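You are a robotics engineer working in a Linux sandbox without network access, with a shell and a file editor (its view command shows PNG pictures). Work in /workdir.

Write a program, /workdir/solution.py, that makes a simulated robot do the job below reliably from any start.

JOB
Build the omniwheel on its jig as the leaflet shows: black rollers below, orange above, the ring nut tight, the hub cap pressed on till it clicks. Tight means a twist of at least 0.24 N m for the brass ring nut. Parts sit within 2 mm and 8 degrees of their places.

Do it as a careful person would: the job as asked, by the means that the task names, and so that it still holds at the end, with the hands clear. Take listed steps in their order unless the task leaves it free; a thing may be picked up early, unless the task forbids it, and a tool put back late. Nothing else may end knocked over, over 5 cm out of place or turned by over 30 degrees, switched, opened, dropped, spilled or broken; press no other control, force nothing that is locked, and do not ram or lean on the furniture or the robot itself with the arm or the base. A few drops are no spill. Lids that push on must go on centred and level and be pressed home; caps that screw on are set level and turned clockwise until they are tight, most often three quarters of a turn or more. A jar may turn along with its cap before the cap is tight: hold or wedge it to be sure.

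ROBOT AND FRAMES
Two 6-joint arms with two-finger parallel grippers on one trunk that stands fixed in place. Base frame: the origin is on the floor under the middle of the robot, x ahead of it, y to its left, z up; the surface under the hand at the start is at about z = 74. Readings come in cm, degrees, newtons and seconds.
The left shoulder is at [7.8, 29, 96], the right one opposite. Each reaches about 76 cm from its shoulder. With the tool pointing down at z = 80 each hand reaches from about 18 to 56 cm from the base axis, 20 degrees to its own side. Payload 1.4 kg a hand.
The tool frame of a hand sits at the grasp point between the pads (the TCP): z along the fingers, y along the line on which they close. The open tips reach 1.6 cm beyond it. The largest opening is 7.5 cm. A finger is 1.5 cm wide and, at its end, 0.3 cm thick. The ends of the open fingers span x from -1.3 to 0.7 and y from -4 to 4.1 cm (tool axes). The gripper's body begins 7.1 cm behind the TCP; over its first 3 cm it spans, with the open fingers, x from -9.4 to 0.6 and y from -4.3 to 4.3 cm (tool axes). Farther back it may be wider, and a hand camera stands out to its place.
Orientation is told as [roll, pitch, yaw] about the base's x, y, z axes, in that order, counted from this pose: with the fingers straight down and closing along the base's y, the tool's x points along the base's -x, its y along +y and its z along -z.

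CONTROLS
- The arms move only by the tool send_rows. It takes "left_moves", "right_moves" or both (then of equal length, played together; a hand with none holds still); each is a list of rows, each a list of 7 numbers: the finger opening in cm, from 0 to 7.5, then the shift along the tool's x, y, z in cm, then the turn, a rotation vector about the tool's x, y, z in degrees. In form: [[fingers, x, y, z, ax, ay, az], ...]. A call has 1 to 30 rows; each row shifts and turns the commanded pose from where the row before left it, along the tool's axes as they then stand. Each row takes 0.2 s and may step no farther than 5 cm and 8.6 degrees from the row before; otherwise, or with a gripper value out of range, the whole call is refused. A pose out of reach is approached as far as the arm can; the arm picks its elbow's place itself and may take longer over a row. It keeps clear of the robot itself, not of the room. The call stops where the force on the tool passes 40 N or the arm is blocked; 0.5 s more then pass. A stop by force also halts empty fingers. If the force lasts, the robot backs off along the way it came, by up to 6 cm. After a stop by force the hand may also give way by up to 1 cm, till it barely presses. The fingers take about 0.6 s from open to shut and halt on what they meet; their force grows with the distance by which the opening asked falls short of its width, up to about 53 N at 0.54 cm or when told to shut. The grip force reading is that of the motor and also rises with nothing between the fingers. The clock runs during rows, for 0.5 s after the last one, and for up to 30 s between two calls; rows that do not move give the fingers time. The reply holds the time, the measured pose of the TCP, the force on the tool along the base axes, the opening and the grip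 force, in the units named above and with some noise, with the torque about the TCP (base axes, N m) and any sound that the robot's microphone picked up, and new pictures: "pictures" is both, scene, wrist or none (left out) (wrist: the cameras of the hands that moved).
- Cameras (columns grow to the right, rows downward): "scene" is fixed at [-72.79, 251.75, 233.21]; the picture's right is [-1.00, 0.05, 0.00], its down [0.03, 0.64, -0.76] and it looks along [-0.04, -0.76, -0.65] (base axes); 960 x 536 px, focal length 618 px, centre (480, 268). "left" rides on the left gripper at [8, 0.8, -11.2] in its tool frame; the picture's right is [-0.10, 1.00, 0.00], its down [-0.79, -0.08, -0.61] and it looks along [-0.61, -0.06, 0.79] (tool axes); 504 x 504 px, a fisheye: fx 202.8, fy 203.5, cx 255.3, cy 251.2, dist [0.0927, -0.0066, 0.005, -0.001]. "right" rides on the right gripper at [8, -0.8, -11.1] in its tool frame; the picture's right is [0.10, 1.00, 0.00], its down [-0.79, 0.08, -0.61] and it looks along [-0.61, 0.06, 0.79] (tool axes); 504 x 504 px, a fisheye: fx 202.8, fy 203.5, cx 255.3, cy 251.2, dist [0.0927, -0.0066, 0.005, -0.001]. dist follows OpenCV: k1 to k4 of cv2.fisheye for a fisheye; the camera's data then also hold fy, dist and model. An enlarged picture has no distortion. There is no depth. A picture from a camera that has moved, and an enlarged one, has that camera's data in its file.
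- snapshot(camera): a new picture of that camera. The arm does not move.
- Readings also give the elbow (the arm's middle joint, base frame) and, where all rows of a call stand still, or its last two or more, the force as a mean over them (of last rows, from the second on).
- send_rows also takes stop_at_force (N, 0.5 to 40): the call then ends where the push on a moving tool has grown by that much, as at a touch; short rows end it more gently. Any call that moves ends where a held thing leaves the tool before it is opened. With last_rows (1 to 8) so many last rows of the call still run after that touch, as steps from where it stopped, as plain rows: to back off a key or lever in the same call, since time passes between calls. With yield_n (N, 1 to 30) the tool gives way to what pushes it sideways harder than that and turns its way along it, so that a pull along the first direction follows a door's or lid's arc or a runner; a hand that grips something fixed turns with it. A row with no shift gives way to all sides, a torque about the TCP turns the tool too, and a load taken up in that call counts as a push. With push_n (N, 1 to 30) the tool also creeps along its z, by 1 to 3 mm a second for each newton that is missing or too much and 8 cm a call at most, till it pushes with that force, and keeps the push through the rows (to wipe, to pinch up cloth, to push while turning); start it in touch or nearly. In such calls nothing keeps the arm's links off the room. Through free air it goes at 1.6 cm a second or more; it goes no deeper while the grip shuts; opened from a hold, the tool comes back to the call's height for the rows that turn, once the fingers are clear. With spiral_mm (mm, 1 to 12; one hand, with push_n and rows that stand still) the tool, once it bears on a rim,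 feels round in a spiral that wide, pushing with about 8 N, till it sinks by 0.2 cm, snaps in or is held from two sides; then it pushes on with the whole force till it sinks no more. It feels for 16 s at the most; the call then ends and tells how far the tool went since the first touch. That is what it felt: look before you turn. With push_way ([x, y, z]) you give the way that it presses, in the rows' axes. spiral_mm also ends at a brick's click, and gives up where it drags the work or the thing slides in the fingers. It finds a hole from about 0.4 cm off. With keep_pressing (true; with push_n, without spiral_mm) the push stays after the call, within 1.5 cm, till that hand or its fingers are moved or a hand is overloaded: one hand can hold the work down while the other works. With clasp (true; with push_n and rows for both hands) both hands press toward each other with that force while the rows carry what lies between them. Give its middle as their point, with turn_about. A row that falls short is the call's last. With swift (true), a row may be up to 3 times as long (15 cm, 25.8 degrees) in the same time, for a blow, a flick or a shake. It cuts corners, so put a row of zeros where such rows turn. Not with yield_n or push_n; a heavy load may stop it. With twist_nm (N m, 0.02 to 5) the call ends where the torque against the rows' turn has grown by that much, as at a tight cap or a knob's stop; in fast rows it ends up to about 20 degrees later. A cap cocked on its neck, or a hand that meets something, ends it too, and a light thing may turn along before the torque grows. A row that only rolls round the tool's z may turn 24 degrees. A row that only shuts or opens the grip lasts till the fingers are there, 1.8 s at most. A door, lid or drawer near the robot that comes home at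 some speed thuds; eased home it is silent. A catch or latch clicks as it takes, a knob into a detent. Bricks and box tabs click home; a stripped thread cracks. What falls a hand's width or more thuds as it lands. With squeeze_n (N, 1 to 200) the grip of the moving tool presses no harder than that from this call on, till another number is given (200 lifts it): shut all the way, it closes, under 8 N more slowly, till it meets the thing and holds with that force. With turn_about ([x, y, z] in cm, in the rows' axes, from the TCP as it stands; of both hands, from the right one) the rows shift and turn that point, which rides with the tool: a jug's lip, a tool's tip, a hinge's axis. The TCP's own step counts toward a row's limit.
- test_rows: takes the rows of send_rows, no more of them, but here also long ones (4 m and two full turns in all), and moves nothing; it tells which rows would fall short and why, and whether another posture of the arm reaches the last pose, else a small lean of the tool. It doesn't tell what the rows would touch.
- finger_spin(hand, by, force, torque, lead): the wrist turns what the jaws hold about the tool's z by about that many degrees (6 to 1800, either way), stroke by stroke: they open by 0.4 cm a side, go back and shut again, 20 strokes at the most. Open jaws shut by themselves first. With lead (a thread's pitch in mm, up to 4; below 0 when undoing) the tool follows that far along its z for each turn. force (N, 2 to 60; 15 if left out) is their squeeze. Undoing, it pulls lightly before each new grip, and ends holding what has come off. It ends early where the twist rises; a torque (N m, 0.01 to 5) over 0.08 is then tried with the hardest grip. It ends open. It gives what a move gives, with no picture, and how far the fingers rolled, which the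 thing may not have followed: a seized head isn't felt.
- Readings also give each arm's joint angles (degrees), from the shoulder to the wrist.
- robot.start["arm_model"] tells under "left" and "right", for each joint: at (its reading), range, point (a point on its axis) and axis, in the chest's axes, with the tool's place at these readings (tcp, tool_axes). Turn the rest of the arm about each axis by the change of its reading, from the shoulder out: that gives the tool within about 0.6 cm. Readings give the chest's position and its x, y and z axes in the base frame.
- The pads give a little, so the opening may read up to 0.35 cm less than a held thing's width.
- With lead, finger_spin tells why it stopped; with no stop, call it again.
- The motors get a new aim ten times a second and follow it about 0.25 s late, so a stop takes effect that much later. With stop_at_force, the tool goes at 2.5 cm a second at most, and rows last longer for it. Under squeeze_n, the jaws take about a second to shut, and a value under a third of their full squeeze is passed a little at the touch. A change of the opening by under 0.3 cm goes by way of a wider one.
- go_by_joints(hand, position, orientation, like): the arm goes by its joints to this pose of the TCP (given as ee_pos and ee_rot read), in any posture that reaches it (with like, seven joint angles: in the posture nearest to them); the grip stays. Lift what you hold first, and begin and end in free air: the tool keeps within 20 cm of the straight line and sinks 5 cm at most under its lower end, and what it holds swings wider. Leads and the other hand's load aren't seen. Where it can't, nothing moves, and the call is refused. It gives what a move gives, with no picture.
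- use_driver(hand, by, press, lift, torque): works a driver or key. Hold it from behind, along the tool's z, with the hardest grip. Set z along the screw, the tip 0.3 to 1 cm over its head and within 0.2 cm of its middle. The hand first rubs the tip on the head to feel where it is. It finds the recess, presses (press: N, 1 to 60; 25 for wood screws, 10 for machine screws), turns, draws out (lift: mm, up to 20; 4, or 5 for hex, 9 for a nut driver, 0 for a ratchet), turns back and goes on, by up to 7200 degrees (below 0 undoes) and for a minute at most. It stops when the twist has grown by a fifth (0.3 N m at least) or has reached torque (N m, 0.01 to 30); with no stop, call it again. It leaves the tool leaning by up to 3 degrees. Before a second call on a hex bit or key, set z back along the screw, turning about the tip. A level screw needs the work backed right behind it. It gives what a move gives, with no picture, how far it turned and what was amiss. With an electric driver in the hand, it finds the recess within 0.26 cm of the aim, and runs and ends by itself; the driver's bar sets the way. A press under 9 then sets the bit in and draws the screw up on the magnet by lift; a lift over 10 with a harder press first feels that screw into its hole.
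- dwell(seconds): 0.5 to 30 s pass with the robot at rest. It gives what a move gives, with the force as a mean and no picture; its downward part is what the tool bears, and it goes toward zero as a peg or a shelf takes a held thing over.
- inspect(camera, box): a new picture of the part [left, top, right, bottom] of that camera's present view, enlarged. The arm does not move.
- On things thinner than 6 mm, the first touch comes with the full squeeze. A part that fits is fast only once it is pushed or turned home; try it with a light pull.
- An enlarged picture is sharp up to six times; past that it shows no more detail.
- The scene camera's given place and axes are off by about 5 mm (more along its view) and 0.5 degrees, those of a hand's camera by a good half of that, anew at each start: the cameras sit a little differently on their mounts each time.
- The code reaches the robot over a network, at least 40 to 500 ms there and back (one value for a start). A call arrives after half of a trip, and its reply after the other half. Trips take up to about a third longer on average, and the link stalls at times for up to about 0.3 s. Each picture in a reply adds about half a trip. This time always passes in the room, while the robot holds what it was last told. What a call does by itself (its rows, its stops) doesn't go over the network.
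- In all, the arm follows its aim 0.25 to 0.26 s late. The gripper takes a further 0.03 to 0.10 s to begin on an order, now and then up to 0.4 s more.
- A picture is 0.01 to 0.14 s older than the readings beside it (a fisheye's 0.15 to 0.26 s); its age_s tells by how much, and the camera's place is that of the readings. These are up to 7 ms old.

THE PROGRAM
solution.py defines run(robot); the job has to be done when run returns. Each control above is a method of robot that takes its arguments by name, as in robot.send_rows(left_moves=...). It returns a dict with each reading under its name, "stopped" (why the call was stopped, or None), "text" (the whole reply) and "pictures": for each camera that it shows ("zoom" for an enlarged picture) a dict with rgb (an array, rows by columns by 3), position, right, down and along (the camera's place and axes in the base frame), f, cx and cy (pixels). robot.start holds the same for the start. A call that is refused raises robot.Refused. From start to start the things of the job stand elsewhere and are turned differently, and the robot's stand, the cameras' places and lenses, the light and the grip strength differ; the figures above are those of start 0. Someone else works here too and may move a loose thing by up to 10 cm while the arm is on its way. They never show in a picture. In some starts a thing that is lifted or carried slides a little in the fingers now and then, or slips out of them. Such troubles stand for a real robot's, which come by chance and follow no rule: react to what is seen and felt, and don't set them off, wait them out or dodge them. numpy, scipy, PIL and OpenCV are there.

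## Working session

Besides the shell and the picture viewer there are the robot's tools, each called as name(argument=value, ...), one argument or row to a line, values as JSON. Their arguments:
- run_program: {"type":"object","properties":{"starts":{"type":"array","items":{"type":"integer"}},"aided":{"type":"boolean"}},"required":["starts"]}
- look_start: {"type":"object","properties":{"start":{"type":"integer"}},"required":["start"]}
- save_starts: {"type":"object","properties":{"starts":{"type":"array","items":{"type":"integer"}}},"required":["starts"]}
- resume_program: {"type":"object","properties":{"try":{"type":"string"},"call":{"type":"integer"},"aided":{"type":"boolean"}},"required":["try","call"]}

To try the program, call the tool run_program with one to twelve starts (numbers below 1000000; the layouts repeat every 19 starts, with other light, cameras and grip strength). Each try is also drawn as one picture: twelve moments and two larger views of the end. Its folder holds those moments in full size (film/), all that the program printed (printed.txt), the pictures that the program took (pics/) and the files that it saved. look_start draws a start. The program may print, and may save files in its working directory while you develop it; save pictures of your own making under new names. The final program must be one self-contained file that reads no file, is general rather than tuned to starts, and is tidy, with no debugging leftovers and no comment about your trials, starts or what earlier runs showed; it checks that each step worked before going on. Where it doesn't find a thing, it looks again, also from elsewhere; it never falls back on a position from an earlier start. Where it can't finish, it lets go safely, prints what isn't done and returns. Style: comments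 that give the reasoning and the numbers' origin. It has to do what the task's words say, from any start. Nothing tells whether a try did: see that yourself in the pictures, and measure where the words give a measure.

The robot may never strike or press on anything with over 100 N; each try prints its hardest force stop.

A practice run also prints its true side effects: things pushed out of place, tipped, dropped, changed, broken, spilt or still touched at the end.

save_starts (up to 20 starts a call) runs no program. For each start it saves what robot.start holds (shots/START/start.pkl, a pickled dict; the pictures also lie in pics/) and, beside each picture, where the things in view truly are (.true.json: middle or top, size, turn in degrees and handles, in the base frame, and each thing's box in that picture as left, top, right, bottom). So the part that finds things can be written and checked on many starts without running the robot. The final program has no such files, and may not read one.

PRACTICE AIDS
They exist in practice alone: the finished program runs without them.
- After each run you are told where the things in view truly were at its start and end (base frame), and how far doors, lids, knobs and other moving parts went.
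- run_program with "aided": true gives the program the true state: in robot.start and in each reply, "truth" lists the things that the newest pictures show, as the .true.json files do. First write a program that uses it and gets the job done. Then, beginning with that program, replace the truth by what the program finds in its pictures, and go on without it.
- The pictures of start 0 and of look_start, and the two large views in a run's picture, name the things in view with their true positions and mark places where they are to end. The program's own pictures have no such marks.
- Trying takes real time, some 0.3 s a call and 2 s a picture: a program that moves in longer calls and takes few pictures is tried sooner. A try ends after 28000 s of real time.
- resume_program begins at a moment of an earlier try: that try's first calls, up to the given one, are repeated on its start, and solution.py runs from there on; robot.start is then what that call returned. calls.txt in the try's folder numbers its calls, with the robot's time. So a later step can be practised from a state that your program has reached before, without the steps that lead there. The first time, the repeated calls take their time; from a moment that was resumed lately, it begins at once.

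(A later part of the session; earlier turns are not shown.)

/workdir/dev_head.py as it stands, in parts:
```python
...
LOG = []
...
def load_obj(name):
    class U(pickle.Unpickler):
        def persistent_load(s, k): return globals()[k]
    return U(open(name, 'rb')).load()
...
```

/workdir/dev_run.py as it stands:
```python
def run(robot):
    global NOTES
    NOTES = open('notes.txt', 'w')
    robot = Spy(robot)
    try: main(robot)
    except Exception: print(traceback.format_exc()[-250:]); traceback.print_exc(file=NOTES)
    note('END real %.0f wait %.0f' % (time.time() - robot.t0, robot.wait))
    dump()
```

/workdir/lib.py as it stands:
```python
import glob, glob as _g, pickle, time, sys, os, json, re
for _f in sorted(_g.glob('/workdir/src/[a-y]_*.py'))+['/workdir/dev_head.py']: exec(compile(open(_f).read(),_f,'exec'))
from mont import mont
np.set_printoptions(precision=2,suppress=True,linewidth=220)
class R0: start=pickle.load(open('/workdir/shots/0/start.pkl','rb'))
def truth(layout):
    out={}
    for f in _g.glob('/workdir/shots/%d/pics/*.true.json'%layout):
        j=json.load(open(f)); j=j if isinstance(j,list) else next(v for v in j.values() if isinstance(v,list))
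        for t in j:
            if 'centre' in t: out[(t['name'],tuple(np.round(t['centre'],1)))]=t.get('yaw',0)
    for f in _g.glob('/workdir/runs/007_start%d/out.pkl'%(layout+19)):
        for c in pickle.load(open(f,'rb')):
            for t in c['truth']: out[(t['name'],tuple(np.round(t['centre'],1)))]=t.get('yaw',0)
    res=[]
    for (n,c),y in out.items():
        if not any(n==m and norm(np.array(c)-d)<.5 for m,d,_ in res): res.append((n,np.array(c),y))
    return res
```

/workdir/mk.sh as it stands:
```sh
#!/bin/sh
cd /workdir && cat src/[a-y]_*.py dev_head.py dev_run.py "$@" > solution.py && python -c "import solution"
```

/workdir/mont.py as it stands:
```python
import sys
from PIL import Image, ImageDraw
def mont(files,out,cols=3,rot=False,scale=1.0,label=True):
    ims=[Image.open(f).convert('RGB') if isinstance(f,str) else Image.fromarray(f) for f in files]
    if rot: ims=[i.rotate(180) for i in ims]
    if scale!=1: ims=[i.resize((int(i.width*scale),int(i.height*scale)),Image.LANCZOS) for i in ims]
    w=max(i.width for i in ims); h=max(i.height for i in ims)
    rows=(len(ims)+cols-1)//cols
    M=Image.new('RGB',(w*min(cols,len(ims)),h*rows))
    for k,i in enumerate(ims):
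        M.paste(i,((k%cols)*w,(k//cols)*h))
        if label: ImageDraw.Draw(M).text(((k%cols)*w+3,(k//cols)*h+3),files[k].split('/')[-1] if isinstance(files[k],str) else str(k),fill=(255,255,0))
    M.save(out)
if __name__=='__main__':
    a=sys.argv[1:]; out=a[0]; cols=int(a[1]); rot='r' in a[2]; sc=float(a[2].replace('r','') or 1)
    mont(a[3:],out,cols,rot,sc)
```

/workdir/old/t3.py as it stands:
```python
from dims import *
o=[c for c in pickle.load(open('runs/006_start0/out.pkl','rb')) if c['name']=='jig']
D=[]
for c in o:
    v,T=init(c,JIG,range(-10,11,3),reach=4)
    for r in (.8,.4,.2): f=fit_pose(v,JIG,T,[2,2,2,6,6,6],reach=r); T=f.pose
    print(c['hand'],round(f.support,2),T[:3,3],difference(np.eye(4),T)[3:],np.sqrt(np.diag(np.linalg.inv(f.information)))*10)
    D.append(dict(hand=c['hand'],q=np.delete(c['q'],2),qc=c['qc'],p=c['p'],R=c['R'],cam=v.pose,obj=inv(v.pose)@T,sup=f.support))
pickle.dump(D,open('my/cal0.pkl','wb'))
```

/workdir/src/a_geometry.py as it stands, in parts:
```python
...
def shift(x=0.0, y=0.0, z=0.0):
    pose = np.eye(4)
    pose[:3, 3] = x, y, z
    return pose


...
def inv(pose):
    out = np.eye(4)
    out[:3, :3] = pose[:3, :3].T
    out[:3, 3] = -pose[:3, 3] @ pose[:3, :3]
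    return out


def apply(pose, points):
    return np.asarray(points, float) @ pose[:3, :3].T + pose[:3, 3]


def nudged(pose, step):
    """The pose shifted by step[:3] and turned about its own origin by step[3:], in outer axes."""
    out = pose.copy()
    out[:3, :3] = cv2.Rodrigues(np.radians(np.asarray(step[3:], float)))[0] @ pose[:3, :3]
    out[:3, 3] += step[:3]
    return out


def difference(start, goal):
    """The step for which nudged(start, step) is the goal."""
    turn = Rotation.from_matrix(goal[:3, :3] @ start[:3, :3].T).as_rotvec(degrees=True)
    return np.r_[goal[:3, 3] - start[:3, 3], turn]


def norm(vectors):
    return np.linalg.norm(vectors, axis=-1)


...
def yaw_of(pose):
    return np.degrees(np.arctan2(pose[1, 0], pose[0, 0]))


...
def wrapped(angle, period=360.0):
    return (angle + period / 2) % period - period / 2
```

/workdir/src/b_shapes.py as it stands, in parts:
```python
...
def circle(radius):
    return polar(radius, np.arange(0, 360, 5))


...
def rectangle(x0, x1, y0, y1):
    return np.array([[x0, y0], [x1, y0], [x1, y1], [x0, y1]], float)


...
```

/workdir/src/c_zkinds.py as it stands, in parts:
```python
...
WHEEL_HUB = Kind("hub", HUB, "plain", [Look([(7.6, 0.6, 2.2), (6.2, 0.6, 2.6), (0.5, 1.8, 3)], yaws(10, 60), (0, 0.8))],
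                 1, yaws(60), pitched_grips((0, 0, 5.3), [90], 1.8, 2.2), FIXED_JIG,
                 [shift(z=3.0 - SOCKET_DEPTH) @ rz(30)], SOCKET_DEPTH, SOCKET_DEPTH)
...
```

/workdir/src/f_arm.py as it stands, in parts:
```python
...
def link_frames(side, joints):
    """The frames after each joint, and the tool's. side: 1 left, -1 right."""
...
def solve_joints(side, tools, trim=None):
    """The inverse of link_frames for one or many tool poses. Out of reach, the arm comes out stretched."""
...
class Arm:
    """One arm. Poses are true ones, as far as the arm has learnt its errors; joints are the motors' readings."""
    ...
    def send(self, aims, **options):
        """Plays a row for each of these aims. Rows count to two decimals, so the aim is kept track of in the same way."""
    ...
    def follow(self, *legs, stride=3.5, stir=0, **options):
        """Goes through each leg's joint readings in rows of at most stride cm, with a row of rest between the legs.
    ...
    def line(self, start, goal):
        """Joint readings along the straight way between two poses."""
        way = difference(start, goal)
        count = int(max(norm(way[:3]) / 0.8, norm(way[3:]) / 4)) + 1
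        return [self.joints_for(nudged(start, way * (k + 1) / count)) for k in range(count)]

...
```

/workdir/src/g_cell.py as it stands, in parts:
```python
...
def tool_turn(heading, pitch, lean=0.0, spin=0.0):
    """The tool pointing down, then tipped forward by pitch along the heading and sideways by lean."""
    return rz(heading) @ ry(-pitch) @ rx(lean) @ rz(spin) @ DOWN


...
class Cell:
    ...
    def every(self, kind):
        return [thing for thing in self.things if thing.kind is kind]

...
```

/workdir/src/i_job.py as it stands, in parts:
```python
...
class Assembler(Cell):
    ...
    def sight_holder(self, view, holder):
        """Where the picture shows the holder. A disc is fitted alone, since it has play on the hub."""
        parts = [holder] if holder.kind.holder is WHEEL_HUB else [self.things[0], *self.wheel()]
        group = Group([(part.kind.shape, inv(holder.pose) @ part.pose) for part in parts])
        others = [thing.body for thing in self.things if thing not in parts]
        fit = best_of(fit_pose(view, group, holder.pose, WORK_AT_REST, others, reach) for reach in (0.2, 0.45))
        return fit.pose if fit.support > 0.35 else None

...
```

View /workdir/my/a.png

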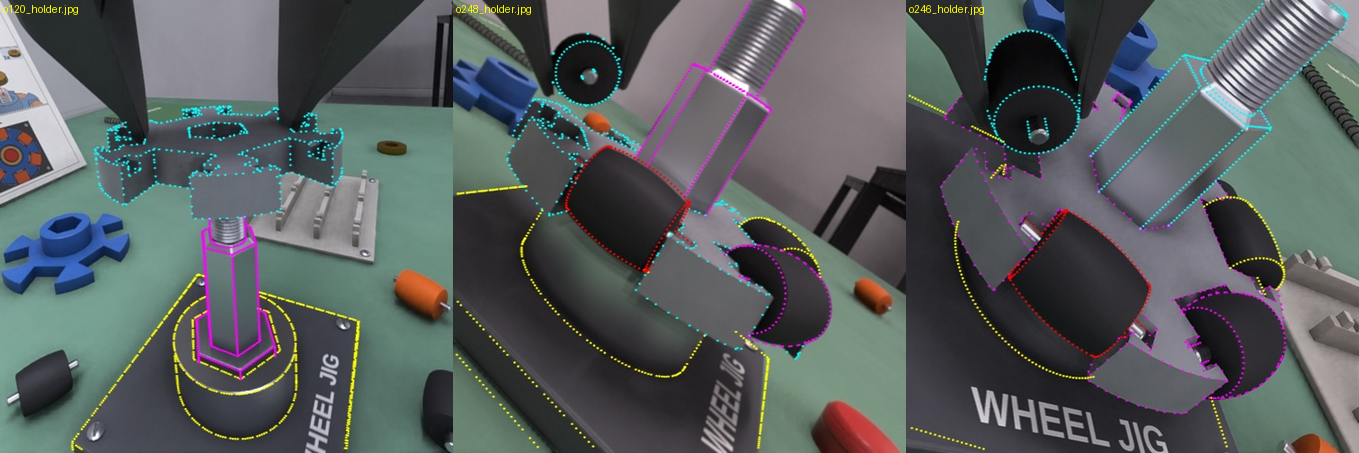

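```bash
cd /workdir; cat x8.py; cat t8.py | head -40; cat > t9.py <<'EOF'
from lib import *
def series(run):
    L=pickle.load(open('runs/%s/log.pkl'%run,'rb'))
    out={'left':[], 'right':[]}
    st=pickle.load(open('shots/%s/start.pkl'%run.split('start')[1],'rb'))
    aim={}
    def told(r,n):
        s=1 if n=='left' else -1
        T=link_frames(s,np.delete(r[n+'_joint angles'],2))[-1]; T[:3,3]=r[n+'_ee_pos']; return T
    for n in out: aim[n]=told(st,n)
    for _,k,name,kw,r in L:
        if name!='send_rows': continue
        for n in out:
            if n+'_moves' in kw:
                s=1 if n=='left' else -1
                qs=[solve_joints(s,aim[n])]
                for row in kw[n+'_moves']:
                    aim[n]=aim[n]@nudged(np.eye(4),np.array(row[1:])); qs.append(solve_joints(s,aim[n]))
                out[n].append((k,np.array(qs),solve_joints(s,told(r,n)),difference(aim[n],told(r,n)),r))
                if r['stopped']: aim[n]=told(r,n)
    return out
if __name__=='__main__':
    o=series(sys.argv[1])
    for k,qs,q,e,r in o[sys.argv[2]]:
        if int(sys.argv[3])<=k<=int(sys.argv[4]): print(k,len(qs)-1,'move',np.round(qs[-1]-qs[0],1),'err',q-qs[-1],e[:3])
EOF
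python t9.py 022_start4 left 111 146
```

```text
def main(robot):
    arm = Arm(robot, 'left'); out = {}
    T = shift(48, 5, 90) @ tool_turn(-30, 28)
    Arm(robot, 'right').follow([np.array([-30, 5, 100, 70, 90, 0.])])
    arm.follow([solve_joints(1, T)])
    def rec(k): out.setdefault(k, []).append(difference(T, link_frames(1, arm.joints)[-1]))
    z = np.eye(6)[2]
    for size in (.001, .01, .03, .1):
        for k in range(24): arm.send([z * size * (-1) ** k]); rec('z%g' % size)
    for k in range(24): arm.send([z * .01, -z * .01] * 4); rec('8x.01')
    for k in range(24): arm.send([z * .04, -z * .04] * 4); rec('8x.04')
    for k in range(24): arm.send([z * .1, -z * .1] + [z * 0] * 6); rec('.1+rest')
    for k in range(24): arm.send([z * .1, -z * .1], stop_at_force=30); rec('force')
    for k in range(24): arm.send([np.eye(6)[5] * .3 * (-1) ** k]); rec('roll')
    for k, v in out.items():
        v = np.array(v); e = v - v.mean(0)
        print(k, 'mean', v.mean(0)[:3], 'sd', v.std(0), 'dsd', np.diff(v, axis=0).std(0), 'ac', [round(float((e[l:, :2] * e[:-l, :2]).mean() / (e[:, :2] ** 2).mean()), 2) for l in (1, 2, 3, 5)])
    LOG.append(('out', out))
from lib import *
# geometry of the seated stack from the saved line-up / inspection views
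for f in sorted(glob.glob('runs/018_start4/h*.pkl'))[1:-1]:
    c,v,h=load_obj(f); jig=c.things[0]; hub=c.every(WHEEL_HUB)[0]; g=c.every(GREY_DISC)[0]; n=int(f[-7:-4])
    if n in (114,140): continue
    J=fit_pose(v,JIG,jig.pose,[.3,.3,.3,1,1,1],c.bodies(jig),.3); v.move(jig.pose@inv(J.pose))
    H=fit_pose(v,HUB,hub.pose,[.1,.1,.3,.3,.3,3],c.bodies(hub),.2); o='%d jig %.2f hub %.2f %s'%(n,J.support,H.support,(inv(jig.pose)@H.pose)[:3,3])
    if n>170:
        G=fit_pose(v,GREY,g.pose,[.1,.1,.3,.5,.5,3],c.bodies(g),.2); o+=' grey %.2f %s'%(G.support,(inv(jig.pose)@G.pose)[:3,3]); g.pose=G.pose
        for s in BLACK_ROLLER.seats:
            R=fit_pose(v,ROLLER,G.pose@s,[.3,.3,.3,5,5,5],[jig.body,hub.body,g.body]+([c.held.body] if c.held else []),.3)
            if R.support>.4: o+=' | %.2f %s'%(R.support,(inv(G.pose@s)@R.pose)[:3,3])
    print(o)
112 15 move [ 40.1  78.  -65.1 -43.    1.1   5.5] err [-0.44 -0.79  0.7   0.14 -0.55 -0.43] [-0.2   0.35  0.34]
114 4 move [ 0.5  5.4  1.9 -8.8  8.3  9.3] err [-0.3  -0.23 -0.96  0.83 -0.34 -0.42] [0.22 0.27 0.68]
116 7 move [ 0.2  0.7  0.9 -1.5  0.1  0. ] err [-0.09 -0.44  0.14  0.06 -0.23 -0.15] [0.04 0.04 0.36]
117 8 move [-0.   1.9  0.4 -2.2 -0.  -0. ] err [-0.11 -0.59  0.25 -0.   -0.24 -0.17] [0.07 0.06 0.47]
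118 2 move [0. 0. 0. 0. 0. 0.] err [-0.24 -0.46  0.2   0.03 -0.19 -0.02] [0.04 0.21 0.36]
119 23 move [ 31.5 -36.7  37.9   1.6 -27.4 -31.2] err [ 0.04  0.07 -0.15  0.36  0.47  0.21] [-0.    0.09 -0.07]
121 5 move [-0.3  0.3  0.5 -0.7 -0.8 -0.1] err [ 0.11  0.11 -0.49  0.8   0.37 -0.01] [-0.03  0.02  0.01]
122 10 move [ 0.1  2.7  2.7 -5.4  0.   0. ] err [ 0.15 -0.2  -0.05  0.68  0.45  0.06] [-0.15  0.08  0.03]
123 5 move [0. 0. 0. 0. 0. 0.] err [ 0.03  0.   -0.06  0.7   0.44  0.05] [-0.12  0.18 -0.14]
124 5 move [-0.   0.   0.  -0.3 -0.2 -0. ] err [ 0.02  0.13 -0.    0.61  0.11  0.13] [-0.21  0.13 -0.25]
125 5 move [-0.  -0.1 -0.  -0.1  0.1 -0.1] err [0.05 0.16 0.16 0.21 0.17 0.21] [-0.18  0.09 -0.29]
126 6 move [ 0.   1.1  0.8 -1.9  0.   0. ] err [-0.02 -0.39  0.1   0.54  0.14  0.16] [-0.12  0.13  0.15]
127 7 move [ 0.   1.4  0.9 -2.2  0.   0. ] err [ 0.06 -1.6  -0.41  0.96 -0.17  0.37] [ 0.11 -0.22  1.43]
128 16 move [-0.1 -5.7 -4.9 10.6 -0.  -0.1] err [ 0.03  0.61  0.17 -0.03 -0.06  0.18] [-0.17  0.04 -0.62]
130 6 move [ 0.2 -0.5  3.1 -4.3 -0.2  0.4] err [-0.04  0.61 -0.35  1.11  0.22 -0.14] [-0.17  0.23 -0.56]
131 5 move [0. 0. 0. 0. 0. 0.] err [-0.01  0.62 -0.34  1.08  0.24 -0.11] [-0.18  0.21 -0.57]
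132 5 move [ 0.  -0.3  0.1 -0.3 -0.   0.1] err [ 0.02  0.52 -0.02  0.59  0.23 -0.15] [-0.18  0.18 -0.58]
133 10 move [ 0.   2.9  2.5 -5.4  0.   0. ] err [ 0.01 -0.22  0.02  0.58  0.23 -0.04] [-0.1   0.14  0.03]
134 5 move [-0.1  0.   0.  -0.   0.   0. ] err [ 0.06 -0.12  0.05  0.46  0.22 -0.06] [-0.13  0.1  -0.04]
135 5 move [-0.   0.2 -0.1  0.2 -0.   0. ] err [ 0.04 -0.11 -0.    0.51  0.17  0.06] [-0.13  0.09 -0.03]
136 6 move [ 0.   1.2  0.7 -1.9  0.   0. ] err [-0.08 -0.25 -0.13  0.4   0.1  -0.01] [0.05 0.09 0.2 ]
137 7 move [ 0.   1.4  0.8 -2.2  0.   0. ] err [-0.03 -1.63 -0.41 -0.16  0.06  0.15] [ 0.55 -0.3   1.7 ]
138 16 move [-0.2 -6.  -4.7 10.7 -0.1 -0.1] err [-0.07  0.74  0.28  0.1  -0.08  0.1 ] [-0.22  0.17 -0.83]
140 6 move [-0.1  0.6  0.5 -1.1 -0.1  0. ] err [ 0.01  0.13 -0.01  0.48  0.01  0.08] [-0.16  0.09 -0.22]
141 10 move [ 0.1  2.9  2.5 -5.4  0.   0. ] err [ 0.01 -0.2   0.01  0.57  0.15  0.13] [-0.13  0.11  0.02]
142 5 move [0. 0. 0. 0. 0. 0.] err [-0.09 -0.07 -0.01  0.59 -0.02  0.05] [-0.12  0.16 -0.07]
143 5 move [ 0.1  0.1  0.   0.   0.1 -0.1] err [-0.01 -0.22  0.43  0.03  0.    0.12] [-0.18  0.11 -0.07]
144 6 move [ 0.   1.2  0.7 -1.9  0.   0. ] err [-0.02 -0.41  0.19  0.33  0.07  0.2 ] [-0.11  0.1   0.16]
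145 7 move [ 0.   1.4  0.7 -2.2  0.   0. ] err [-0.18 -1.55 -0.3  -0.52 -0.22  0.11] [ 0.62 -0.27  1.67]
146 16 move [-0.2 -6.  -4.6 10.6 -0.  -0. ] err [-0.15  0.73  0.63 -0.12 -0.2   0.12] [-0.3   0.26 -0.98]
```

```bash
cd /workdir; cat runs/021_start4/printed.txt | head -20; python t9.py 021_start4 left 0 400 | awk 'NR<=8 || NR%6==0' | sed 's/move \[[^]]*\]//' | cut -c1-100
```

```text
z0.001 mean [-0.27 -0.07  0.05] sd [0.02 0.01 0.01 0.04 0.08 0.04] dsd [0.   0.   0.   0.02 0.02 0.02] ac [0.88, 0.74, 0.67, 0.39]
z0.01 mean [-0.04 -0.08  0.12] sd [0.08 0.03 0.02 0.03 0.08 0.05] dsd [0.03 0.03 0.01 0.02 0.04 0.05] ac [0.79, 0.57, 0.35, 0.12]
z0.03 mean [-0.08 -0.03 -0.04] sd [0.03 0.05 0.05 0.05 0.08 0.06] dsd [0.03 0.03 0.04 0.04 0.06 0.04] ac [0.68, 0.63, 0.54, 0.18]
z0.1 mean [ 0.   -0.05  0.01] sd [0.04 0.04 0.06 0.06 0.09 0.04] dsd [0.03 0.03 0.04 0.05 0.07 0.06] ac [0.73, 0.58, 0.42, 0.21]
8x.01 mean [-0.   -0.01 -0.04] sd [0.03 0.05 0.06 0.05 0.07 0.03] dsd [0.03 0.05 0.07 0.06 0.08 0.04] ac [0.45, 0.16, -0.07, -0.11]
8x.04 mean [-0.02 -0.01 -0.05] sd [0.04 0.03 0.07 0.06 0.07 0.04] dsd [0.04 0.04 0.07 0.09 0.09 0.06] ac [0.31, 0.23, 0.13, -0.08]
.1+rest mean [-0.03 -0.01 -0.07] sd [0.02 0.02 0.03 0.03 0.04 0.03] dsd [0.02 0.03 0.02 0.03 0.05 0.04] ac [0.39, 0.23, 0.08, 0.03]
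force mean [ 0.01 -0.03  0.01] sd [0.04 0.04 0.05 0.03 0.04 0.04] dsd [0.03 0.06 0.03 0.04 0.05 0.05] ac [0.37, 0.12, 0.14, -0.18]
roll mean [-0.03  0.01 -0.04] sd [0.04 0.03 0.06 0.05 0.06 0.03] dsd [0.02 0.03 0.02 0.03 0.04 0.05] ac [0.69, 0.5, 0.24, -0.18]Traceback (most recent call last):
  File "/workdir/t9.py", line 23, in <module>
    o=series(sys.argv[1])
  File "/workdir/t9.py", line 11, in series
    for _,k,name,kw,r in L:
        ^^^^^^^^^^^^^
ValueError: not enough values to unpack (expected 5, got 2)
```

```bash
cd /workdir; sed -i "s/for _,k,name,kw,r in L:/for _,k,name,kw,r in [l for l in L if l[0]=='call']:/" t9.py; cat > t10.py <<'EOF'
from t9 import *
import matplotlib; matplotlib.use('Agg'); import matplotlib.pyplot as plt
o=series('021_start4')['left']
E=np.array([q-qs[-1] for k,qs,q,e,r in o])
fig,ax=plt.subplots(6,1,figsize=(13,8))
for j in range(6): ax[j].plot(E[:,j],'.-'); ax[j].grid()
plt.tight_layout(); plt.savefig('my/a.png',dpi=80)
EOF
python t10.py 2>&1 | tail -3
```

```text
    import matplotlib; matplotlib.use('Agg'); import matplotlib.pyplot as plt
    ^^^^^^^^^^^^^^^^^
ModuleNotFoundError: No module named 'matplotlib'
```

```bash
cd /workdir; cat > plot.py <<'EOF'
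import numpy as np, cv2
def plot(rows, out='my/a.png', W=1200, H=110, lim=None, xs=None):
    im=np.full((H*len(rows),W,3),255,np.uint8); cols=[(200,0,0),(0,0,220),(0,150,0),(0,140,200)]
    for k,ys in enumerate(rows):
        ys=np.atleast_2d(ys); lo,hi=lim or (ys.min(),ys.max()); Y=lambda y:(k*H+H-8-(y-lo)/(hi-lo+1e-9)*(H-16))
        if lo<0<hi: cv2.line(im,(0,int(Y(0))),(W,int(Y(0))),(170,170,170))
        cv2.line(im,(0,k*H),(W,k*H),(0,0,0))
        for c,y in zip(cols,ys):
            x=np.linspace(40,W-5,len(y)); cv2.polylines(im,[np.int32(np.c_[x,Y(y)])],False,c,1,cv2.LINE_AA)
        cv2.putText(im,'%.2f'%hi,(0,k*H+12),0,.35,(0,0,0)); cv2.putText(im,'%.2f'%lo,(0,k*H+H-4),0,.35,(0,0,0))
    cv2.imwrite(out,im)
EOF
cat > t10.py <<'EOF'
from t9 import *
from plot import plot
o=series('021_start4')['left']
E=np.array([q-qs[-1] for k,qs,q,e,r in o]); plot(E.T,lim=(-.8,.8))
EOF
python t10.py 2>&1 | tail -3
```

```text
(no output)
```

View /workdir/my/a.png

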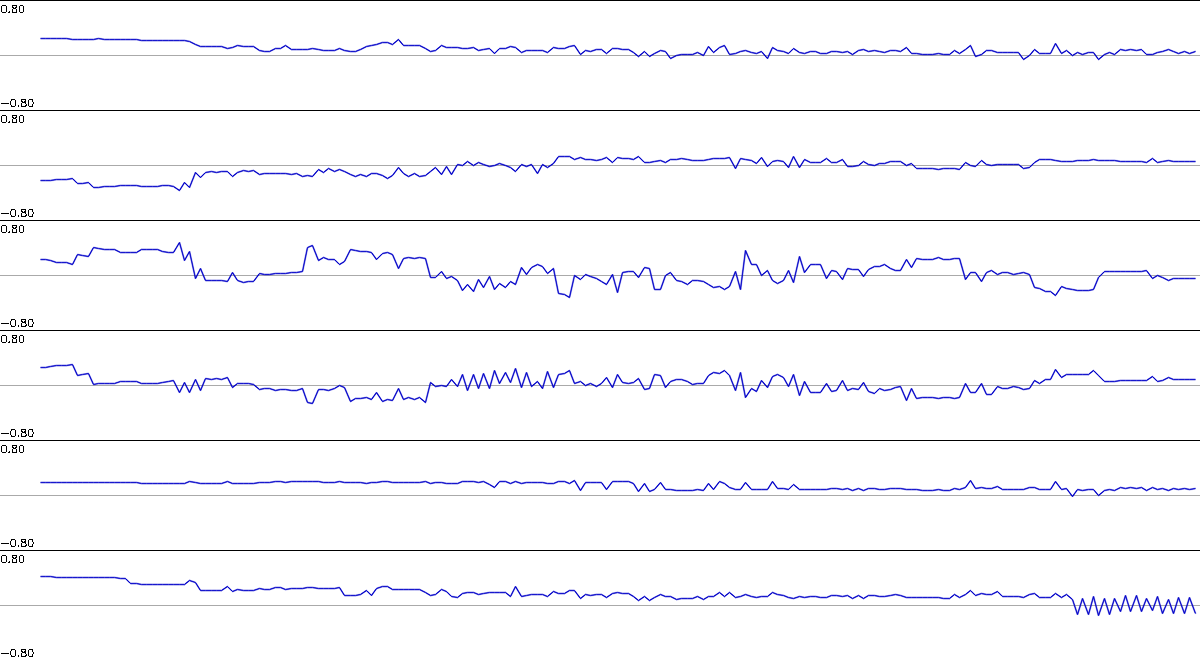

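```bash
cd /workdir; cat > t11.py <<'EOF'
from lib import *
run=sys.argv[1]
L={l[1]:l for l in pickle.load(open('runs/%s/log.pkl'%run,'rb')) if l[0]=='call'}
for f in sorted(glob.glob('runs/%s/h*.pkl'%run)):
    n=int(f[-7:-4]); c,v,h=load_obj(f)
    if not c.held: continue
    tr=L[n][4]['truth']
    if n==int(sys.argv[2]): print(tr[:3])
    seen=Assembler.sight_holder.__closure__ and c.sight_holder(v,h)
    M=seen@inv(h.pose)
    def near(p,key): 
        t=[t for t in tr if 'centre' in t and key in t['name']]
        return min(t,key=lambda t:norm(np.array(t['centre'])-p)) if t else None
    a=near(c.held.middle,c.held.kind.name.split()[0]); hub=c.every(WHEEL_HUB)[0]; b=near(hub.middle,'hub')
    if a and b and c.held is not hub:
        est=c.held.middle-apply(M,hub.middle); t=np.array(a['centre'])-b['centre']
        print(n,c.held.kind.name,'est',est,'true',t,'diff',est-t,'yaw est %.1f true %.1f'%(wrapped(yaw_of(c.held.pose)-yaw_of(M@hub.pose),60),wrapped(a.get('yaw',0)-b.get('yaw',0),60)))
EOF
python t11.py 022_start4 120 | grep -v holder; python t11.py 022_start1 0 | grep -v holder;  python t11.py 022_start8 0 | grep -v holder
```

```text
[{'name': 'wheel hub', 'centre': [48.0, 0.0, 80.6], 'size': [3.4, 3.9, 8.4], 'yaw': -90.0, 'tilt': 0, 'foot_top_z': [76.4, 84.8]}, {'name': 'grey lower disc', 'centre': [48.2, 0.2, 86.2], 'size': [9.3, 9.6, 1.3], 'yaw': 151.0, 'tilt': 1, 'foot_top_z': [85.4, 87.0]}, {'name': 'white middle disc', 'centre': [62.9, 14.6, 75.1], 'size': [9.6, 9.6, 2.2], 'yaw': -83.0, 'tilt': 0, 'foot_top_z': [74.0, 76.2]}]
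120 grey disc est [0.17 0.23 5.56] true [0.2 0.2 5.6] diff [-0.03  0.03 -0.04] yaw est 1.0 true 1.0
129 grey disc est [0.03 0.04 5.36] true [0.  0.  5.4] diff [ 0.03  0.04 -0.04] yaw est -0.1 true 0.0
139 grey disc est [-0.17  0.    5.25] true [-0.2  0.   5.3] diff [ 0.03  0.   -0.05] yaw est 0.0 true 1.0
128 grey disc est [-0.07  0.37  5.53] true [0.  0.3 5.6] diff [-0.07  0.07 -0.07] yaw est 0.9 true 1.0
142 grey disc est [ 0.   -0.02 -2.87] true [ 0.  -0.1 -2.8] diff [ 0.    0.08 -0.07] yaw est -0.1 true 0.0
160 black roller est [-3.41  2.35 -0.54] true [-3.5  2.2 -0.5] diff [ 0.09  0.15 -0.04] yaw est 29.7 true -30.0
183 black roller est [0.14 3.88 0.07] true [-0.1  3.9  0.1] diff [ 0.24 -0.02 -0.03] yaw est 28.9 true -30.0
186 black roller est [ 0.29  3.89 -2.02] true [ 0.1  3.9 -2. ] diff [ 0.19 -0.01 -0.02] yaw est 29.3 true -29.0
200 black roller est [-3.41 -1.8  -0.15] true [-3.3 -2.  -0.2] diff [-0.11  0.2   0.05] yaw est 28.2 true -30.0
207 black roller est [-3.69 -1.76 -1.27] true [-3.6 -2.  -1.2] diff [-0.09  0.24 -0.07] yaw est -29.3 true -29.0
215 black roller est [-3.43 -1.93 -0.32] true [-3.3 -2.1 -0.3] diff [-0.13  0.17 -0.02] yaw est 29.3 true -30.0
222 black roller est [-3.5  -2.06 -1.98] true [-3.3 -2.3 -1.9] diff [-0.2   0.24 -0.08] yaw est 29.4 true -30.0
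236 black roller est [ 3.93  1.94 -0.04] true [3.9 2.2 0. ] diff [ 0.03 -0.26 -0.04] yaw est 29.8 true -30.0
244 black roller est [ 3.49  1.73 -0.75] true [ 3.4  2.  -0.7] diff [ 0.09 -0.27 -0.05] yaw est 29.7 true -30.0
248 black roller est [ 3.57  1.67 -0.5 ] true [ 3.5  1.9 -0.5] diff [ 0.07 -0.23  0.  ] yaw est 29.3 true -30.0
130 grey disc est [0.26 0.08 5.45] true [0.3 0.  5.5] diff [-0.04  0.08 -0.05] yaw est 0.8 true 1.0
139 grey disc est [-0.1   0.01  5.35] true [0.  0.  5.4] diff [-0.1   0.01 -0.05] yaw est -0.0 true 0.0
150 grey disc est [-0.06  0.08 -2.83] true [ 0.   0.  -2.8] diff [-0.06  0.08 -0.03] yaw est -0.6 true 0.0
167 black roller est [-3.34 -2.43 -0.52] true [-3.3 -2.4 -0.5] diff [-0.04 -0.03 -0.02] yaw est -30.0 true -30.0
172 black roller est [-3.44 -2.09 -2.4 ] true [-3.4 -2.1 -2.4] diff [-0.04  0.01  0.  ] yaw est -29.4 true -30.0
187 black roller est [ 0.02 -3.87 -0.45] true [ 0.2 -3.8 -0.4] diff [-0.18 -0.07 -0.05] yaw est -28.6 true -29.0
192 black roller est [ 0.07 -4.05 -2.33] true [ 0.2 -4.  -2.3] diff [-0.13 -0.05 -0.03] yaw est 30.0 true 29.0
209 black roller est [-3.33  1.63 -0.32] true [-3.2  1.8 -0.3] diff [-0.13 -0.17 -0.02] yaw est -29.6 true -30.0
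216 black roller est [-3.47  1.87 -2.16] true [-3.3  2.  -2.1] diff [-0.17 -0.13 -0.06] yaw est -29.8 true 29.0
232 black roller est [-0.13  3.68 -0.26] true [ 0.1  3.7 -0.2] diff [-0.23 -0.02 -0.06] yaw est -29.9 true -30.0
239 black roller est [-0.08  4.02 -0.88] true [ 0.1  4.  -0.9] diff [-0.18  0.02  0.02] yaw est -26.5 true -28.0
246 black roller est [-0.03  3.98 -0.9 ] true [ 0.1  3.9 -0.9] diff [-0.13  0.08 -0.  ] yaw est -28.8 true 29.0
```

```bash
cd /workdir; grep 'refine hub' runs/022_start*/notes.txt | cut -c1-150; cat t3.py | head -30; python mont.py my/a.png 3 0.9 runs/022_start4/o089_refine.jpg runs/022_start4/o091_refine.jpg runs/022_start4/o108_holder.jpg
```

```text
runs/022_start1/notes.txt:[96 146]  refine hub right True sup 0.66 moved [ 0.09  0.16  0.22 -0.17 -0.54  0.35] at [ 65.83 -33.21  74.31]
runs/022_start1/notes.txt:[98 148]  refine hub right True sup 0.65 moved [-0.43  0.06 -0.17  0.09  0.56 -0.08] at [ 65.4  -33.15  74.15]
runs/022_start4/notes.txt:[89 121]  refine hub right True sup 0.63 moved [ 0.1   0.07  0.06 -0.04 -0.23  0.51] at [ 64.04 -19.93  74.13]
runs/022_start4/notes.txt:[91 123]  refine hub right True sup 0.61 moved [ 0.09 -0.07 -0.07 -0.02 -0.35 -0.04] at [ 64.12 -20.    74.07]
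runs/022_start7/notes.txt:[79 101]  refine hub left True sup 0.59 moved [-0.05  0.03 -0.01 -0.07 -0.07  0.02] at [37.97 22.87 74.04]
runs/022_start7/notes.txt:[81 103]  refine hub left True sup 0.61 moved [-0.05 -0.01  0.1  -0.09 -0.25  0.06] at [37.92 22.85 74.14]
runs/022_start8/notes.txt:[92 119]  refine hub left True sup 0.55 moved [-0.29  0.04  0.04 -0.15 -0.17 -0.13] at [56.59  9.14 74.15]
runs/022_start8/notes.txt:[94 121]  refine hub left True sup 0.6 moved [ 0.18 -0.05  0.09 -0.13 -0.46  0.05] at [56.77  9.09 74.25]
from lib import *
from scipy.optimize import minimize
M=[load_obj(f) for f in sorted(glob.glob('runs/017*/m*.pkl'))]
def run(kinds,make,p0,step,z0,n=14):
    D=[(v,o,b.pose) for mat,v,k,l,p,o,b in M if k in kinds and b.support>.42][:n]
    def ev(p,upd=False):
        sh=make(*p); S=[]
        for i,(v,o,T) in enumerate(D):
            L=rz(yaw_of(T)); L[:3,3]=v.on_plane(v.pixels(T[:3,3]),TABLE_Z+z0(p))
            f=fit_pose(v,sh,L,[1,1,.03,.3,.3,10],o,.2); S.append(f.support)
        return np.mean(S)
    p=np.array(p0,float); step=np.array(step,float); best=ev(p); print('start',best)
    for it in range(3):
        for i in range(len(p)):
            for s in (1,-1):
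                while True:
                    q=p.copy(); q[i]+=s*step[i]; e=ev(q)
                    if e>best: p,best=q,e
                    else: break
        step/=2
    print([k.name for k in kinds],len(D),np.round(p,3).tolist(),best,flush=True)
rol=lambda r,d,h: Shape(Turned([(r-d*(z/h)**2,z) for z in np.linspace(-h,h,12)],frame=ry(90)),unseen=[ROLLER.solids[1]])
if sys.argv[1]=='a':
    run([ORANGE_ROLLER],rol,[1,.13,1.1],[.02,.02,.02],lambda p:p[0])
    run([BLACK_ROLLER],rol,[1,.13,1.1],[.02,.02,.02],lambda p:p[0])
    run([RING_NUT],lambda r,h,b:Shape(Turned([(r,0),(r,h)],b)),[1.68,.9,.835],[.02,.04,.02],lambda p:0)
    run([HUB_CAP],lambda r,h,r2,d:Shape(Turned([(r,0),(r,h-d),(r2,h)])),[1.2,1.28,1.04,.18],[.02,.04,.04,.04],lambda p:0)
else:
    run([FIXED_RACK],lambda a,b,h,x1,x2,w,l,t:Shape(Prism([rectangle(-a,a,-b,b)],0,h),*[Prism([rectangle(x-w,x+w,-l,l)],h,t) for x in (-x2,-x1,x1,x2)]),[5.6,7.2,.4,1.5,4.3,.2,6,1.1],[.1,.1,.1,.1,.1,.05,.2,.1],lambda p:0,6)
```

View /workdir/my/a.png

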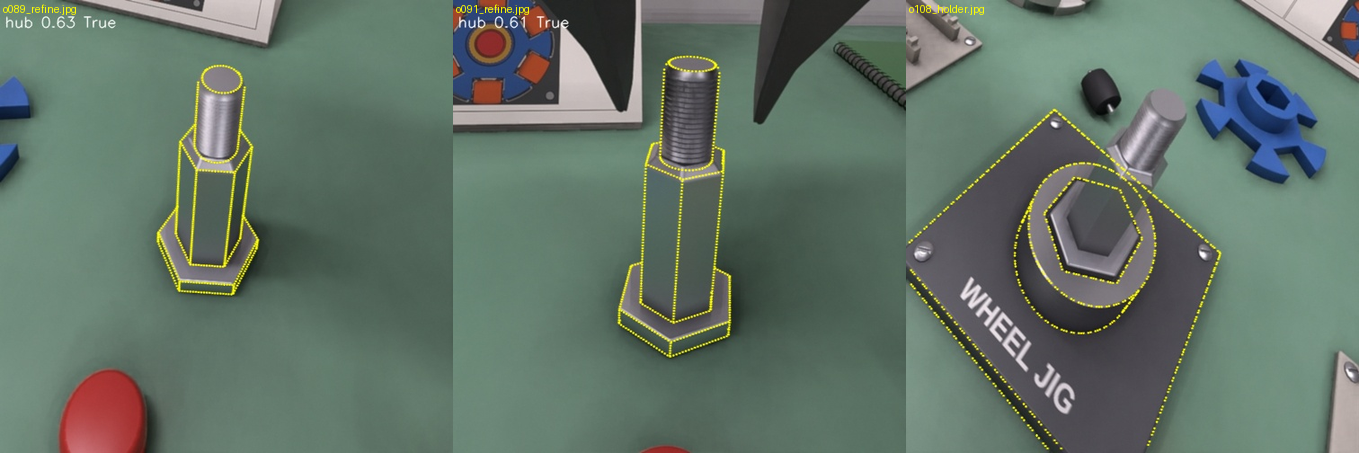

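```bash
cd /workdir; cat > x8.py <<'EOF'
def main(robot):
    arm = Arm(robot, 'left'); out = {}; rng = np.random.default_rng(int(arm.joints[0] * 1000))
    T = shift(48, 5, 92) @ tool_turn(-30, 28); q0 = solve_joints(1, T)
    Arm(robot, 'right').follow([np.array([-30, 5, 100, 70, 90, 0.])])
    arm.follow([q0])
    F = lambda q: link_frames(1, q)[-1]
    for mode, n in (('one', 70), ('rest', 25), ('ramp', 30), ('back', 30)):
        for k in range(n):
            q = arm.joints; a0 = solve_joints(1, arm.aim)
            s = rng.uniform(0, 1.8, 6) * np.sign(q0 - q + rng.normal(0, 1.0, 6))
            aims = {'one': [F(q + s)], 'rest': [F(q + s)] * 5, 'ramp': [F(a0 + (q + s - a0) * t) for t in np.linspace(0, 1, 7)[1:]], 'back': [F(q + s)] * 3 + [F(q + s * .4)]}[mode]
            r = arm.send(aims)
            out.setdefault(mode, []).append((q, a0, s, arm.joints - q, arm.force, r['clock']))
    LOG.append(('out', out))
EOF
./mk.sh x8.py
```

```text
(no output)
```

run_program(
  starts=[4,1,8,7],
  aided=true,
)

```text
start 4: the program ran to its end; ended at 206 s after 157 calls; force stops 0; side effects: none; picture: runs/023_start4/film.png
truly, at the start (base frame, cm): wheel hub middle [63.7, -18.9, 78.2], turned -167.0 degrees; grey lower disc middle [69.9, 31.8, 74.6], turned -137.0 degrees; white middle disc middle [62.9, 14.6, 75.1], turned -83.0 degrees; blue top disc middle [64.3, -4.7, 75.3], turned -98.0 degrees; black barrel roller middle [37.0, 24.1, 75.0], turned 28.0 degrees; black barrel roller middle [56.1, 4.2, 75.0], turned -118.0 degrees; black barrel roller middle [36.8, 7.9, 75.0], turned -77.0 degrees; black barrel roller middle [45.1, 20.0, 75.4], turned -83.0 degrees; black barrel roller middle [39.1, 14.3, 75.0], turned -56.0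 degrees; black barrel roller middle [39.3, -1.9, 75.0], turned 83.0 degrees; orange barrel roller middle [33.0, -4.4, 75.0], turned -1.0 degrees; orange barrel roller middle [57.6, -26.7, 75.0], turned 15.0 degrees; orange barrel roller middle [32.0, -22.8, 75.0], turned 126.0 degrees; orange barrel roller middle [44.7, -3.3, 75.8], turned 61.0 degrees; orange barrel roller middle [53.2, -32.0, 75.0], turned -17.0 degrees; orange barrel roller middle [39.9, -8.8, 75.0], turned -31.0 degrees
truly, at the end (base frame, cm): wheel hub middle [63.7, -18.9, 78.2], turned -167.0 degrees; grey lower disc middle [69.9, 31.8, 74.6], turned -137.0 degrees; white middle disc middle [62.9, 14.6, 75.1], turned -83.0 degrees; blue top disc middle [64.3, -4.7, 75.3], turned -98.0 degrees; black barrel roller middle [37.0, 24.1, 75.0], turned 28.0 degrees; black barrel roller middle [56.1, 4.2, 75.0], turned -118.0 degrees; black barrel roller middle [36.8, 7.9, 75.0], turned -77.0 degrees; black barrel roller middle [45.1, 20.0, 75.4], turned -83.0 degrees; black barrel roller middle [39.1, 14.3, 75.0], turned -56.0 degrees; black barrel roller middle [39.3, -1.9, 75.0], turned 83.0 degrees; orange barrel roller middle [33.0, -4.4, 75.0], turned -1.0 degrees; orange barrel roller middle [57.6, -26.7, 75.0], turned 15.0 degrees; orange barrel roller middle [32.0, -22.8, 75.0], turned 126.0 degrees; orange barrel roller middle [44.7, -3.3, 75.8], turned 61.0 degrees; orange barrel roller middle [53.2, -32.0, 75.0], turned -17.0 degrees; orange barrel roller middle [39.9, -8.8, 75.0], turned -31.0 degrees

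start 1: the program ran to its end; ended at 0 s after 0 calls; force stops 0; side effects: none; picture: runs/023_start1/film.png
truly, at the start (base frame, cm): wheel hub middle [68.7, -32.5, 78.2], turned 33.0 degrees; grey lower disc middle [60.9, 26.9, 74.6], turned -89.0 degrees; white middle disc middle [62.2, 0.1, 75.1], turned -145.0 degrees; blue top disc middle [61.8, -18.6, 75.3], turned -88.0 degrees; black barrel roller middle [47.5, -1.0, 75.8], turned -17.0 degrees; black barrel roller middle [37.8, 10.0, 75.0], turned -14.0 degrees; black barrel roller middle [25.8, 18.0, 75.0], turned -79.0 degrees; black barrel roller middle [31.4, 7.0, 75.0], turned 13.0 degrees; black barrel roller middle [36.3, 15.1, 75.0], turned 135.0 degrees; orange barrel roller middle [34.4, -40.8, 75.0], turned -42.0 degrees; orange barrel roller middle [58.1, -29.2, 75.0], turned -43.0 degrees; orange barrel roller middle [65.7, -44.2, 75.0], turned 81.0 degrees; orange barrel roller middle [33.0, -10.7, 75.0], turned -72.0 degrees; orange barrel roller middle [46.6, -13.9, 75.0], turned -176.0 degrees; orange barrel roller middle [70.4, -20.6, 75.0], turned -102.0 degrees; brass ring nut middle [55.2, -35.0, 74.4], turned 160.0 degrees
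truly, at the end (base frame, cm): wheel hub middle [68.7, -32.5, 78.2], turned 33.0 degrees; grey lower disc middle [60.9, 26.9, 74.6], turned -89.0 degrees; white middle disc middle [62.2, 0.1, 75.1], turned -145.0 degrees; blue top disc middle [61.8, -18.6, 75.3], turned -88.0 degrees; black barrel roller middle [47.5, -1.0, 75.8], turned -17.0 degrees; black barrel roller middle [37.8, 10.0, 75.0], turned -14.0 degrees; black barrel roller middle [25.8, 18.0, 75.0], turned -79.0 degrees; black barrel roller middle [31.4, 7.0, 75.0], turned 13.0 degrees; black barrel roller middle [36.3, 15.1, 75.0], turned 135.0 degrees; orange barrel roller middle [34.4, -40.8, 75.0], turned -42.0 degrees; orange barrel roller middle [58.1, -29.2, 75.0], turned -43.0 degrees; orange barrel roller middle [65.7, -44.2, 75.0], turned 81.0 degrees; orange barrel roller middle [33.0, -10.7, 75.0], turned -72.0 degrees; orange barrel roller middle [46.6, -13.9, 75.0], turned -176.0 degrees; orange barrel roller middle [70.4, -20.6, 75.0], turned -102.0 degrees; brass ring nut middle [55.2, -35.0, 74.4], turned 160.0 degrees
y
  File "numpy/random/bit_generator.pyx", line 140, in numpy.random.bit_generator._coerce_to_uint32_array
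  File "numpy/random/bit_generator.pyx", line 70, in numpy.random.bit_generator._int_to_uint32_array
ValueError: expected non-negative integer

start 8: the program ran to its end; ended at 197 s after 157 calls; force stops 0; side effects: none; picture: runs/023_start8/film.png
truly, at the start (base frame, cm): wheel hub middle [57.1, 8.7, 78.2], turned -46.0 degrees; grey lower disc middle [67.4, 36.3, 74.6], turned 2.0 degrees; white middle disc middle [67.5, 13.3, 75.1], turned -102.0 degrees; blue top disc middle [64.2, -2.4, 75.3], turned 145.0 degrees; black barrel roller middle [38.2, 17.9, 75.0], turned -59.0 degrees; black barrel roller middle [41.7, 37.7, 75.0], turned -11.0 degrees; black barrel roller middle [53.8, -4.6, 75.0], turned -29.0 degrees; black barrel roller middle [47.2, 9.6, 75.8], turned 82.0 degrees; black barrel roller middle [31.5, 28.8, 75.0], turned 53.0 degrees; black barrel roller middle [37.8, 3.6, 75.0], turned 95.0 degrees; orange barrel roller middle [43.5, -3.3, 75.0], turned -131.0 degrees; orange barrel roller middle [57.7, -36.9, 75.0], turned -95.0 degrees; orange barrel roller middle [35.3, -5.9, 75.0], turned 18.0 degrees; orange barrel roller middle [33.6, -18.3, 75.0], turned 158.0 degrees; orange barrel roller middle [30.3, 7.5, 75.0], turned 39.0 degrees; orange barrel roller middle [34.8, -24.1, 75.0], turned -83.0 degrees
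truly, at the end (base frame, cm): wheel hub middle [57.1, 8.7, 78.2], turned -46.0 degrees; grey lower disc middle [67.4, 36.3, 74.6], turned 2.0 degrees; white middle disc middle [67.5, 13.3, 75.1], turned -102.0 degrees; blue top disc middle [64.2, -2.4, 75.3], turned 145.0 degrees; black barrel roller middle [38.2, 17.9, 75.0], turned -59.0 degrees; black barrel roller middle [41.7, 37.7, 75.0], turned -11.0 degrees; black barrel roller middle [53.8, -4.6, 75.0], turned -29.0 degrees; black barrel roller middle [47.2, 9.6, 75.8], turned 82.0 degrees; black barrel roller middle [31.5, 28.8, 75.0], turned 53.0 degrees; black barrel roller middle [37.8, 3.6, 75.0], turned 95.0 degrees; orange barrel roller middle [43.5, -3.3, 75.0], turned -131.0 degrees; orange barrel roller middle [57.7, -36.9, 75.0], turned -95.0 degrees; orange barrel roller middle [35.3, -5.9, 75.0], turned 18.0 degrees; orange barrel roller middle [33.6, -18.3, 75.0], turned 158.0 degrees; orange barrel roller middle [30.3, 7.5, 75.0], turned 39.0 degrees; orange barrel roller middle [34.8, -24.1, 75.0], turned -83.0 degrees

start 7: the program ran to its end; ended at 206 s after 157 calls; force stops 0; side effects: none; picture: runs/023_start7/film.png
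truly, at the start (base frame, cm): wheel hub middle [38.5, 22.1, 78.2], turned 79.0 degrees; grey lower disc middle [74.8, 28.8, 74.6], turned 168.0 degrees; white middle disc middle [61.5, 16.5, 75.1], turned -90.0 degrees; blue top disc middle [65.9, -9.1, 75.3], turned 103.0 degrees; black barrel roller middle [55.9, 25.8, 75.0], turned 136.0 degrees; black barrel roller middle [63.0, 1.3, 75.0], turned -29.0 degrees; black barrel roller middle [36.7, 29.5, 75.0], turned 41.0 degrees; black barrel roller middle [61.5, 27.3, 75.0], turned 161.0 degrees; black barrel roller middle [63.8, 5.9, 75.0], turned 16.0 degrees; black barrel roller middle [41.1, -4.4, 75.0], turned 1.0 degrees; orange barrel roller middle [51.4, -34.7, 75.0], turned 163.0 degrees; orange barrel roller middle [33.7, -8.2, 75.0], turned 161.0 degrees; orange barrel roller middle [53.1, 12.0, 75.0], turned -26.0 degrees; orange barrel roller middle [43.7, 13.0, 75.0], turned -174.0 degrees; orange barrel roller middle [36.8, 9.8, 75.0], turned 136.0 degrees; orange barrel roller middle [56.9, -20.7, 75.0], turned 44.0 degrees
truly, at the end (base frame, cm): wheel hub middle [38.5, 22.1, 78.2], turned 79.0 degrees; grey lower disc middle [74.8, 28.8, 74.6], turned 168.0 degrees; white middle disc middle [61.5, 16.5, 75.1], turned -90.0 degrees; blue top disc middle [65.9, -9.1, 75.3], turned 103.0 degrees; black barrel roller middle [55.9, 25.8, 75.0], turned 136.0 degrees; black barrel roller middle [63.0, 1.3, 75.0], turned -29.0 degrees; black barrel roller middle [36.7, 29.5, 75.0], turned 41.0 degrees; black barrel roller middle [61.5, 27.3, 75.0], turned 161.0 degrees; black barrel roller middle [63.8, 5.9, 75.0], turned 16.0 degrees; black barrel roller middle [41.1, -4.4, 75.0], turned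 1.0 degrees; orange barrel roller middle [51.4, -34.7, 75.0], turned 163.0 degrees; orange barrel roller middle [33.7, -8.2, 75.0], turned 161.0 degrees; orange barrel roller middle [53.1, 12.0, 75.0], turned -26.0 degrees; orange barrel roller middle [43.7, 13.0, 75.0], turned -174.0 degrees; orange barrel roller middle [36.8, 9.8, 75.0], turned 136.0 degrees; orange barrel roller middle [56.9, -20.7, 75.0], turned 44.0 degrees
```

```bash
cd /workdir; cat > t10.py <<'EOF'
from lib import *
O=[pickle.load(open('runs/023_start%d/log.pkl'%s,'rb'))[-1][1] for s in (4,8,7)]
S=200; im=np.full((4*S,6*S,3),255,np.uint8)
for r,mode in enumerate(O[0]):
    for j in range(6):
        P=lambda x,y:(int(j*S+S/2+x/1.9*S/2),int(r*S+S/2-y/1.4*S/2))
        for y in (-1,-.5,0,.5,1): cv2.line(im,P(-1.9,y),P(1.9,y),(200,200,200))
        cv2.line(im,P(0,-1.4),P(0,1.4),(200,200,200)); cv2.rectangle(im,P(-1.9,1.4),P(1.9,-1.4),(0,0,0))
        for o,c in zip(O,[(200,0,0),(0,0,220),(0,150,0)]):
            for q,a0,s,dq,F,t in o[mode]: cv2.circle(im,P(s[j],s[j]-dq[j]),1,c,-1)
cv2.imwrite('my/a.png',im)
EOF
python t10.py
```

```text
(no output)
```

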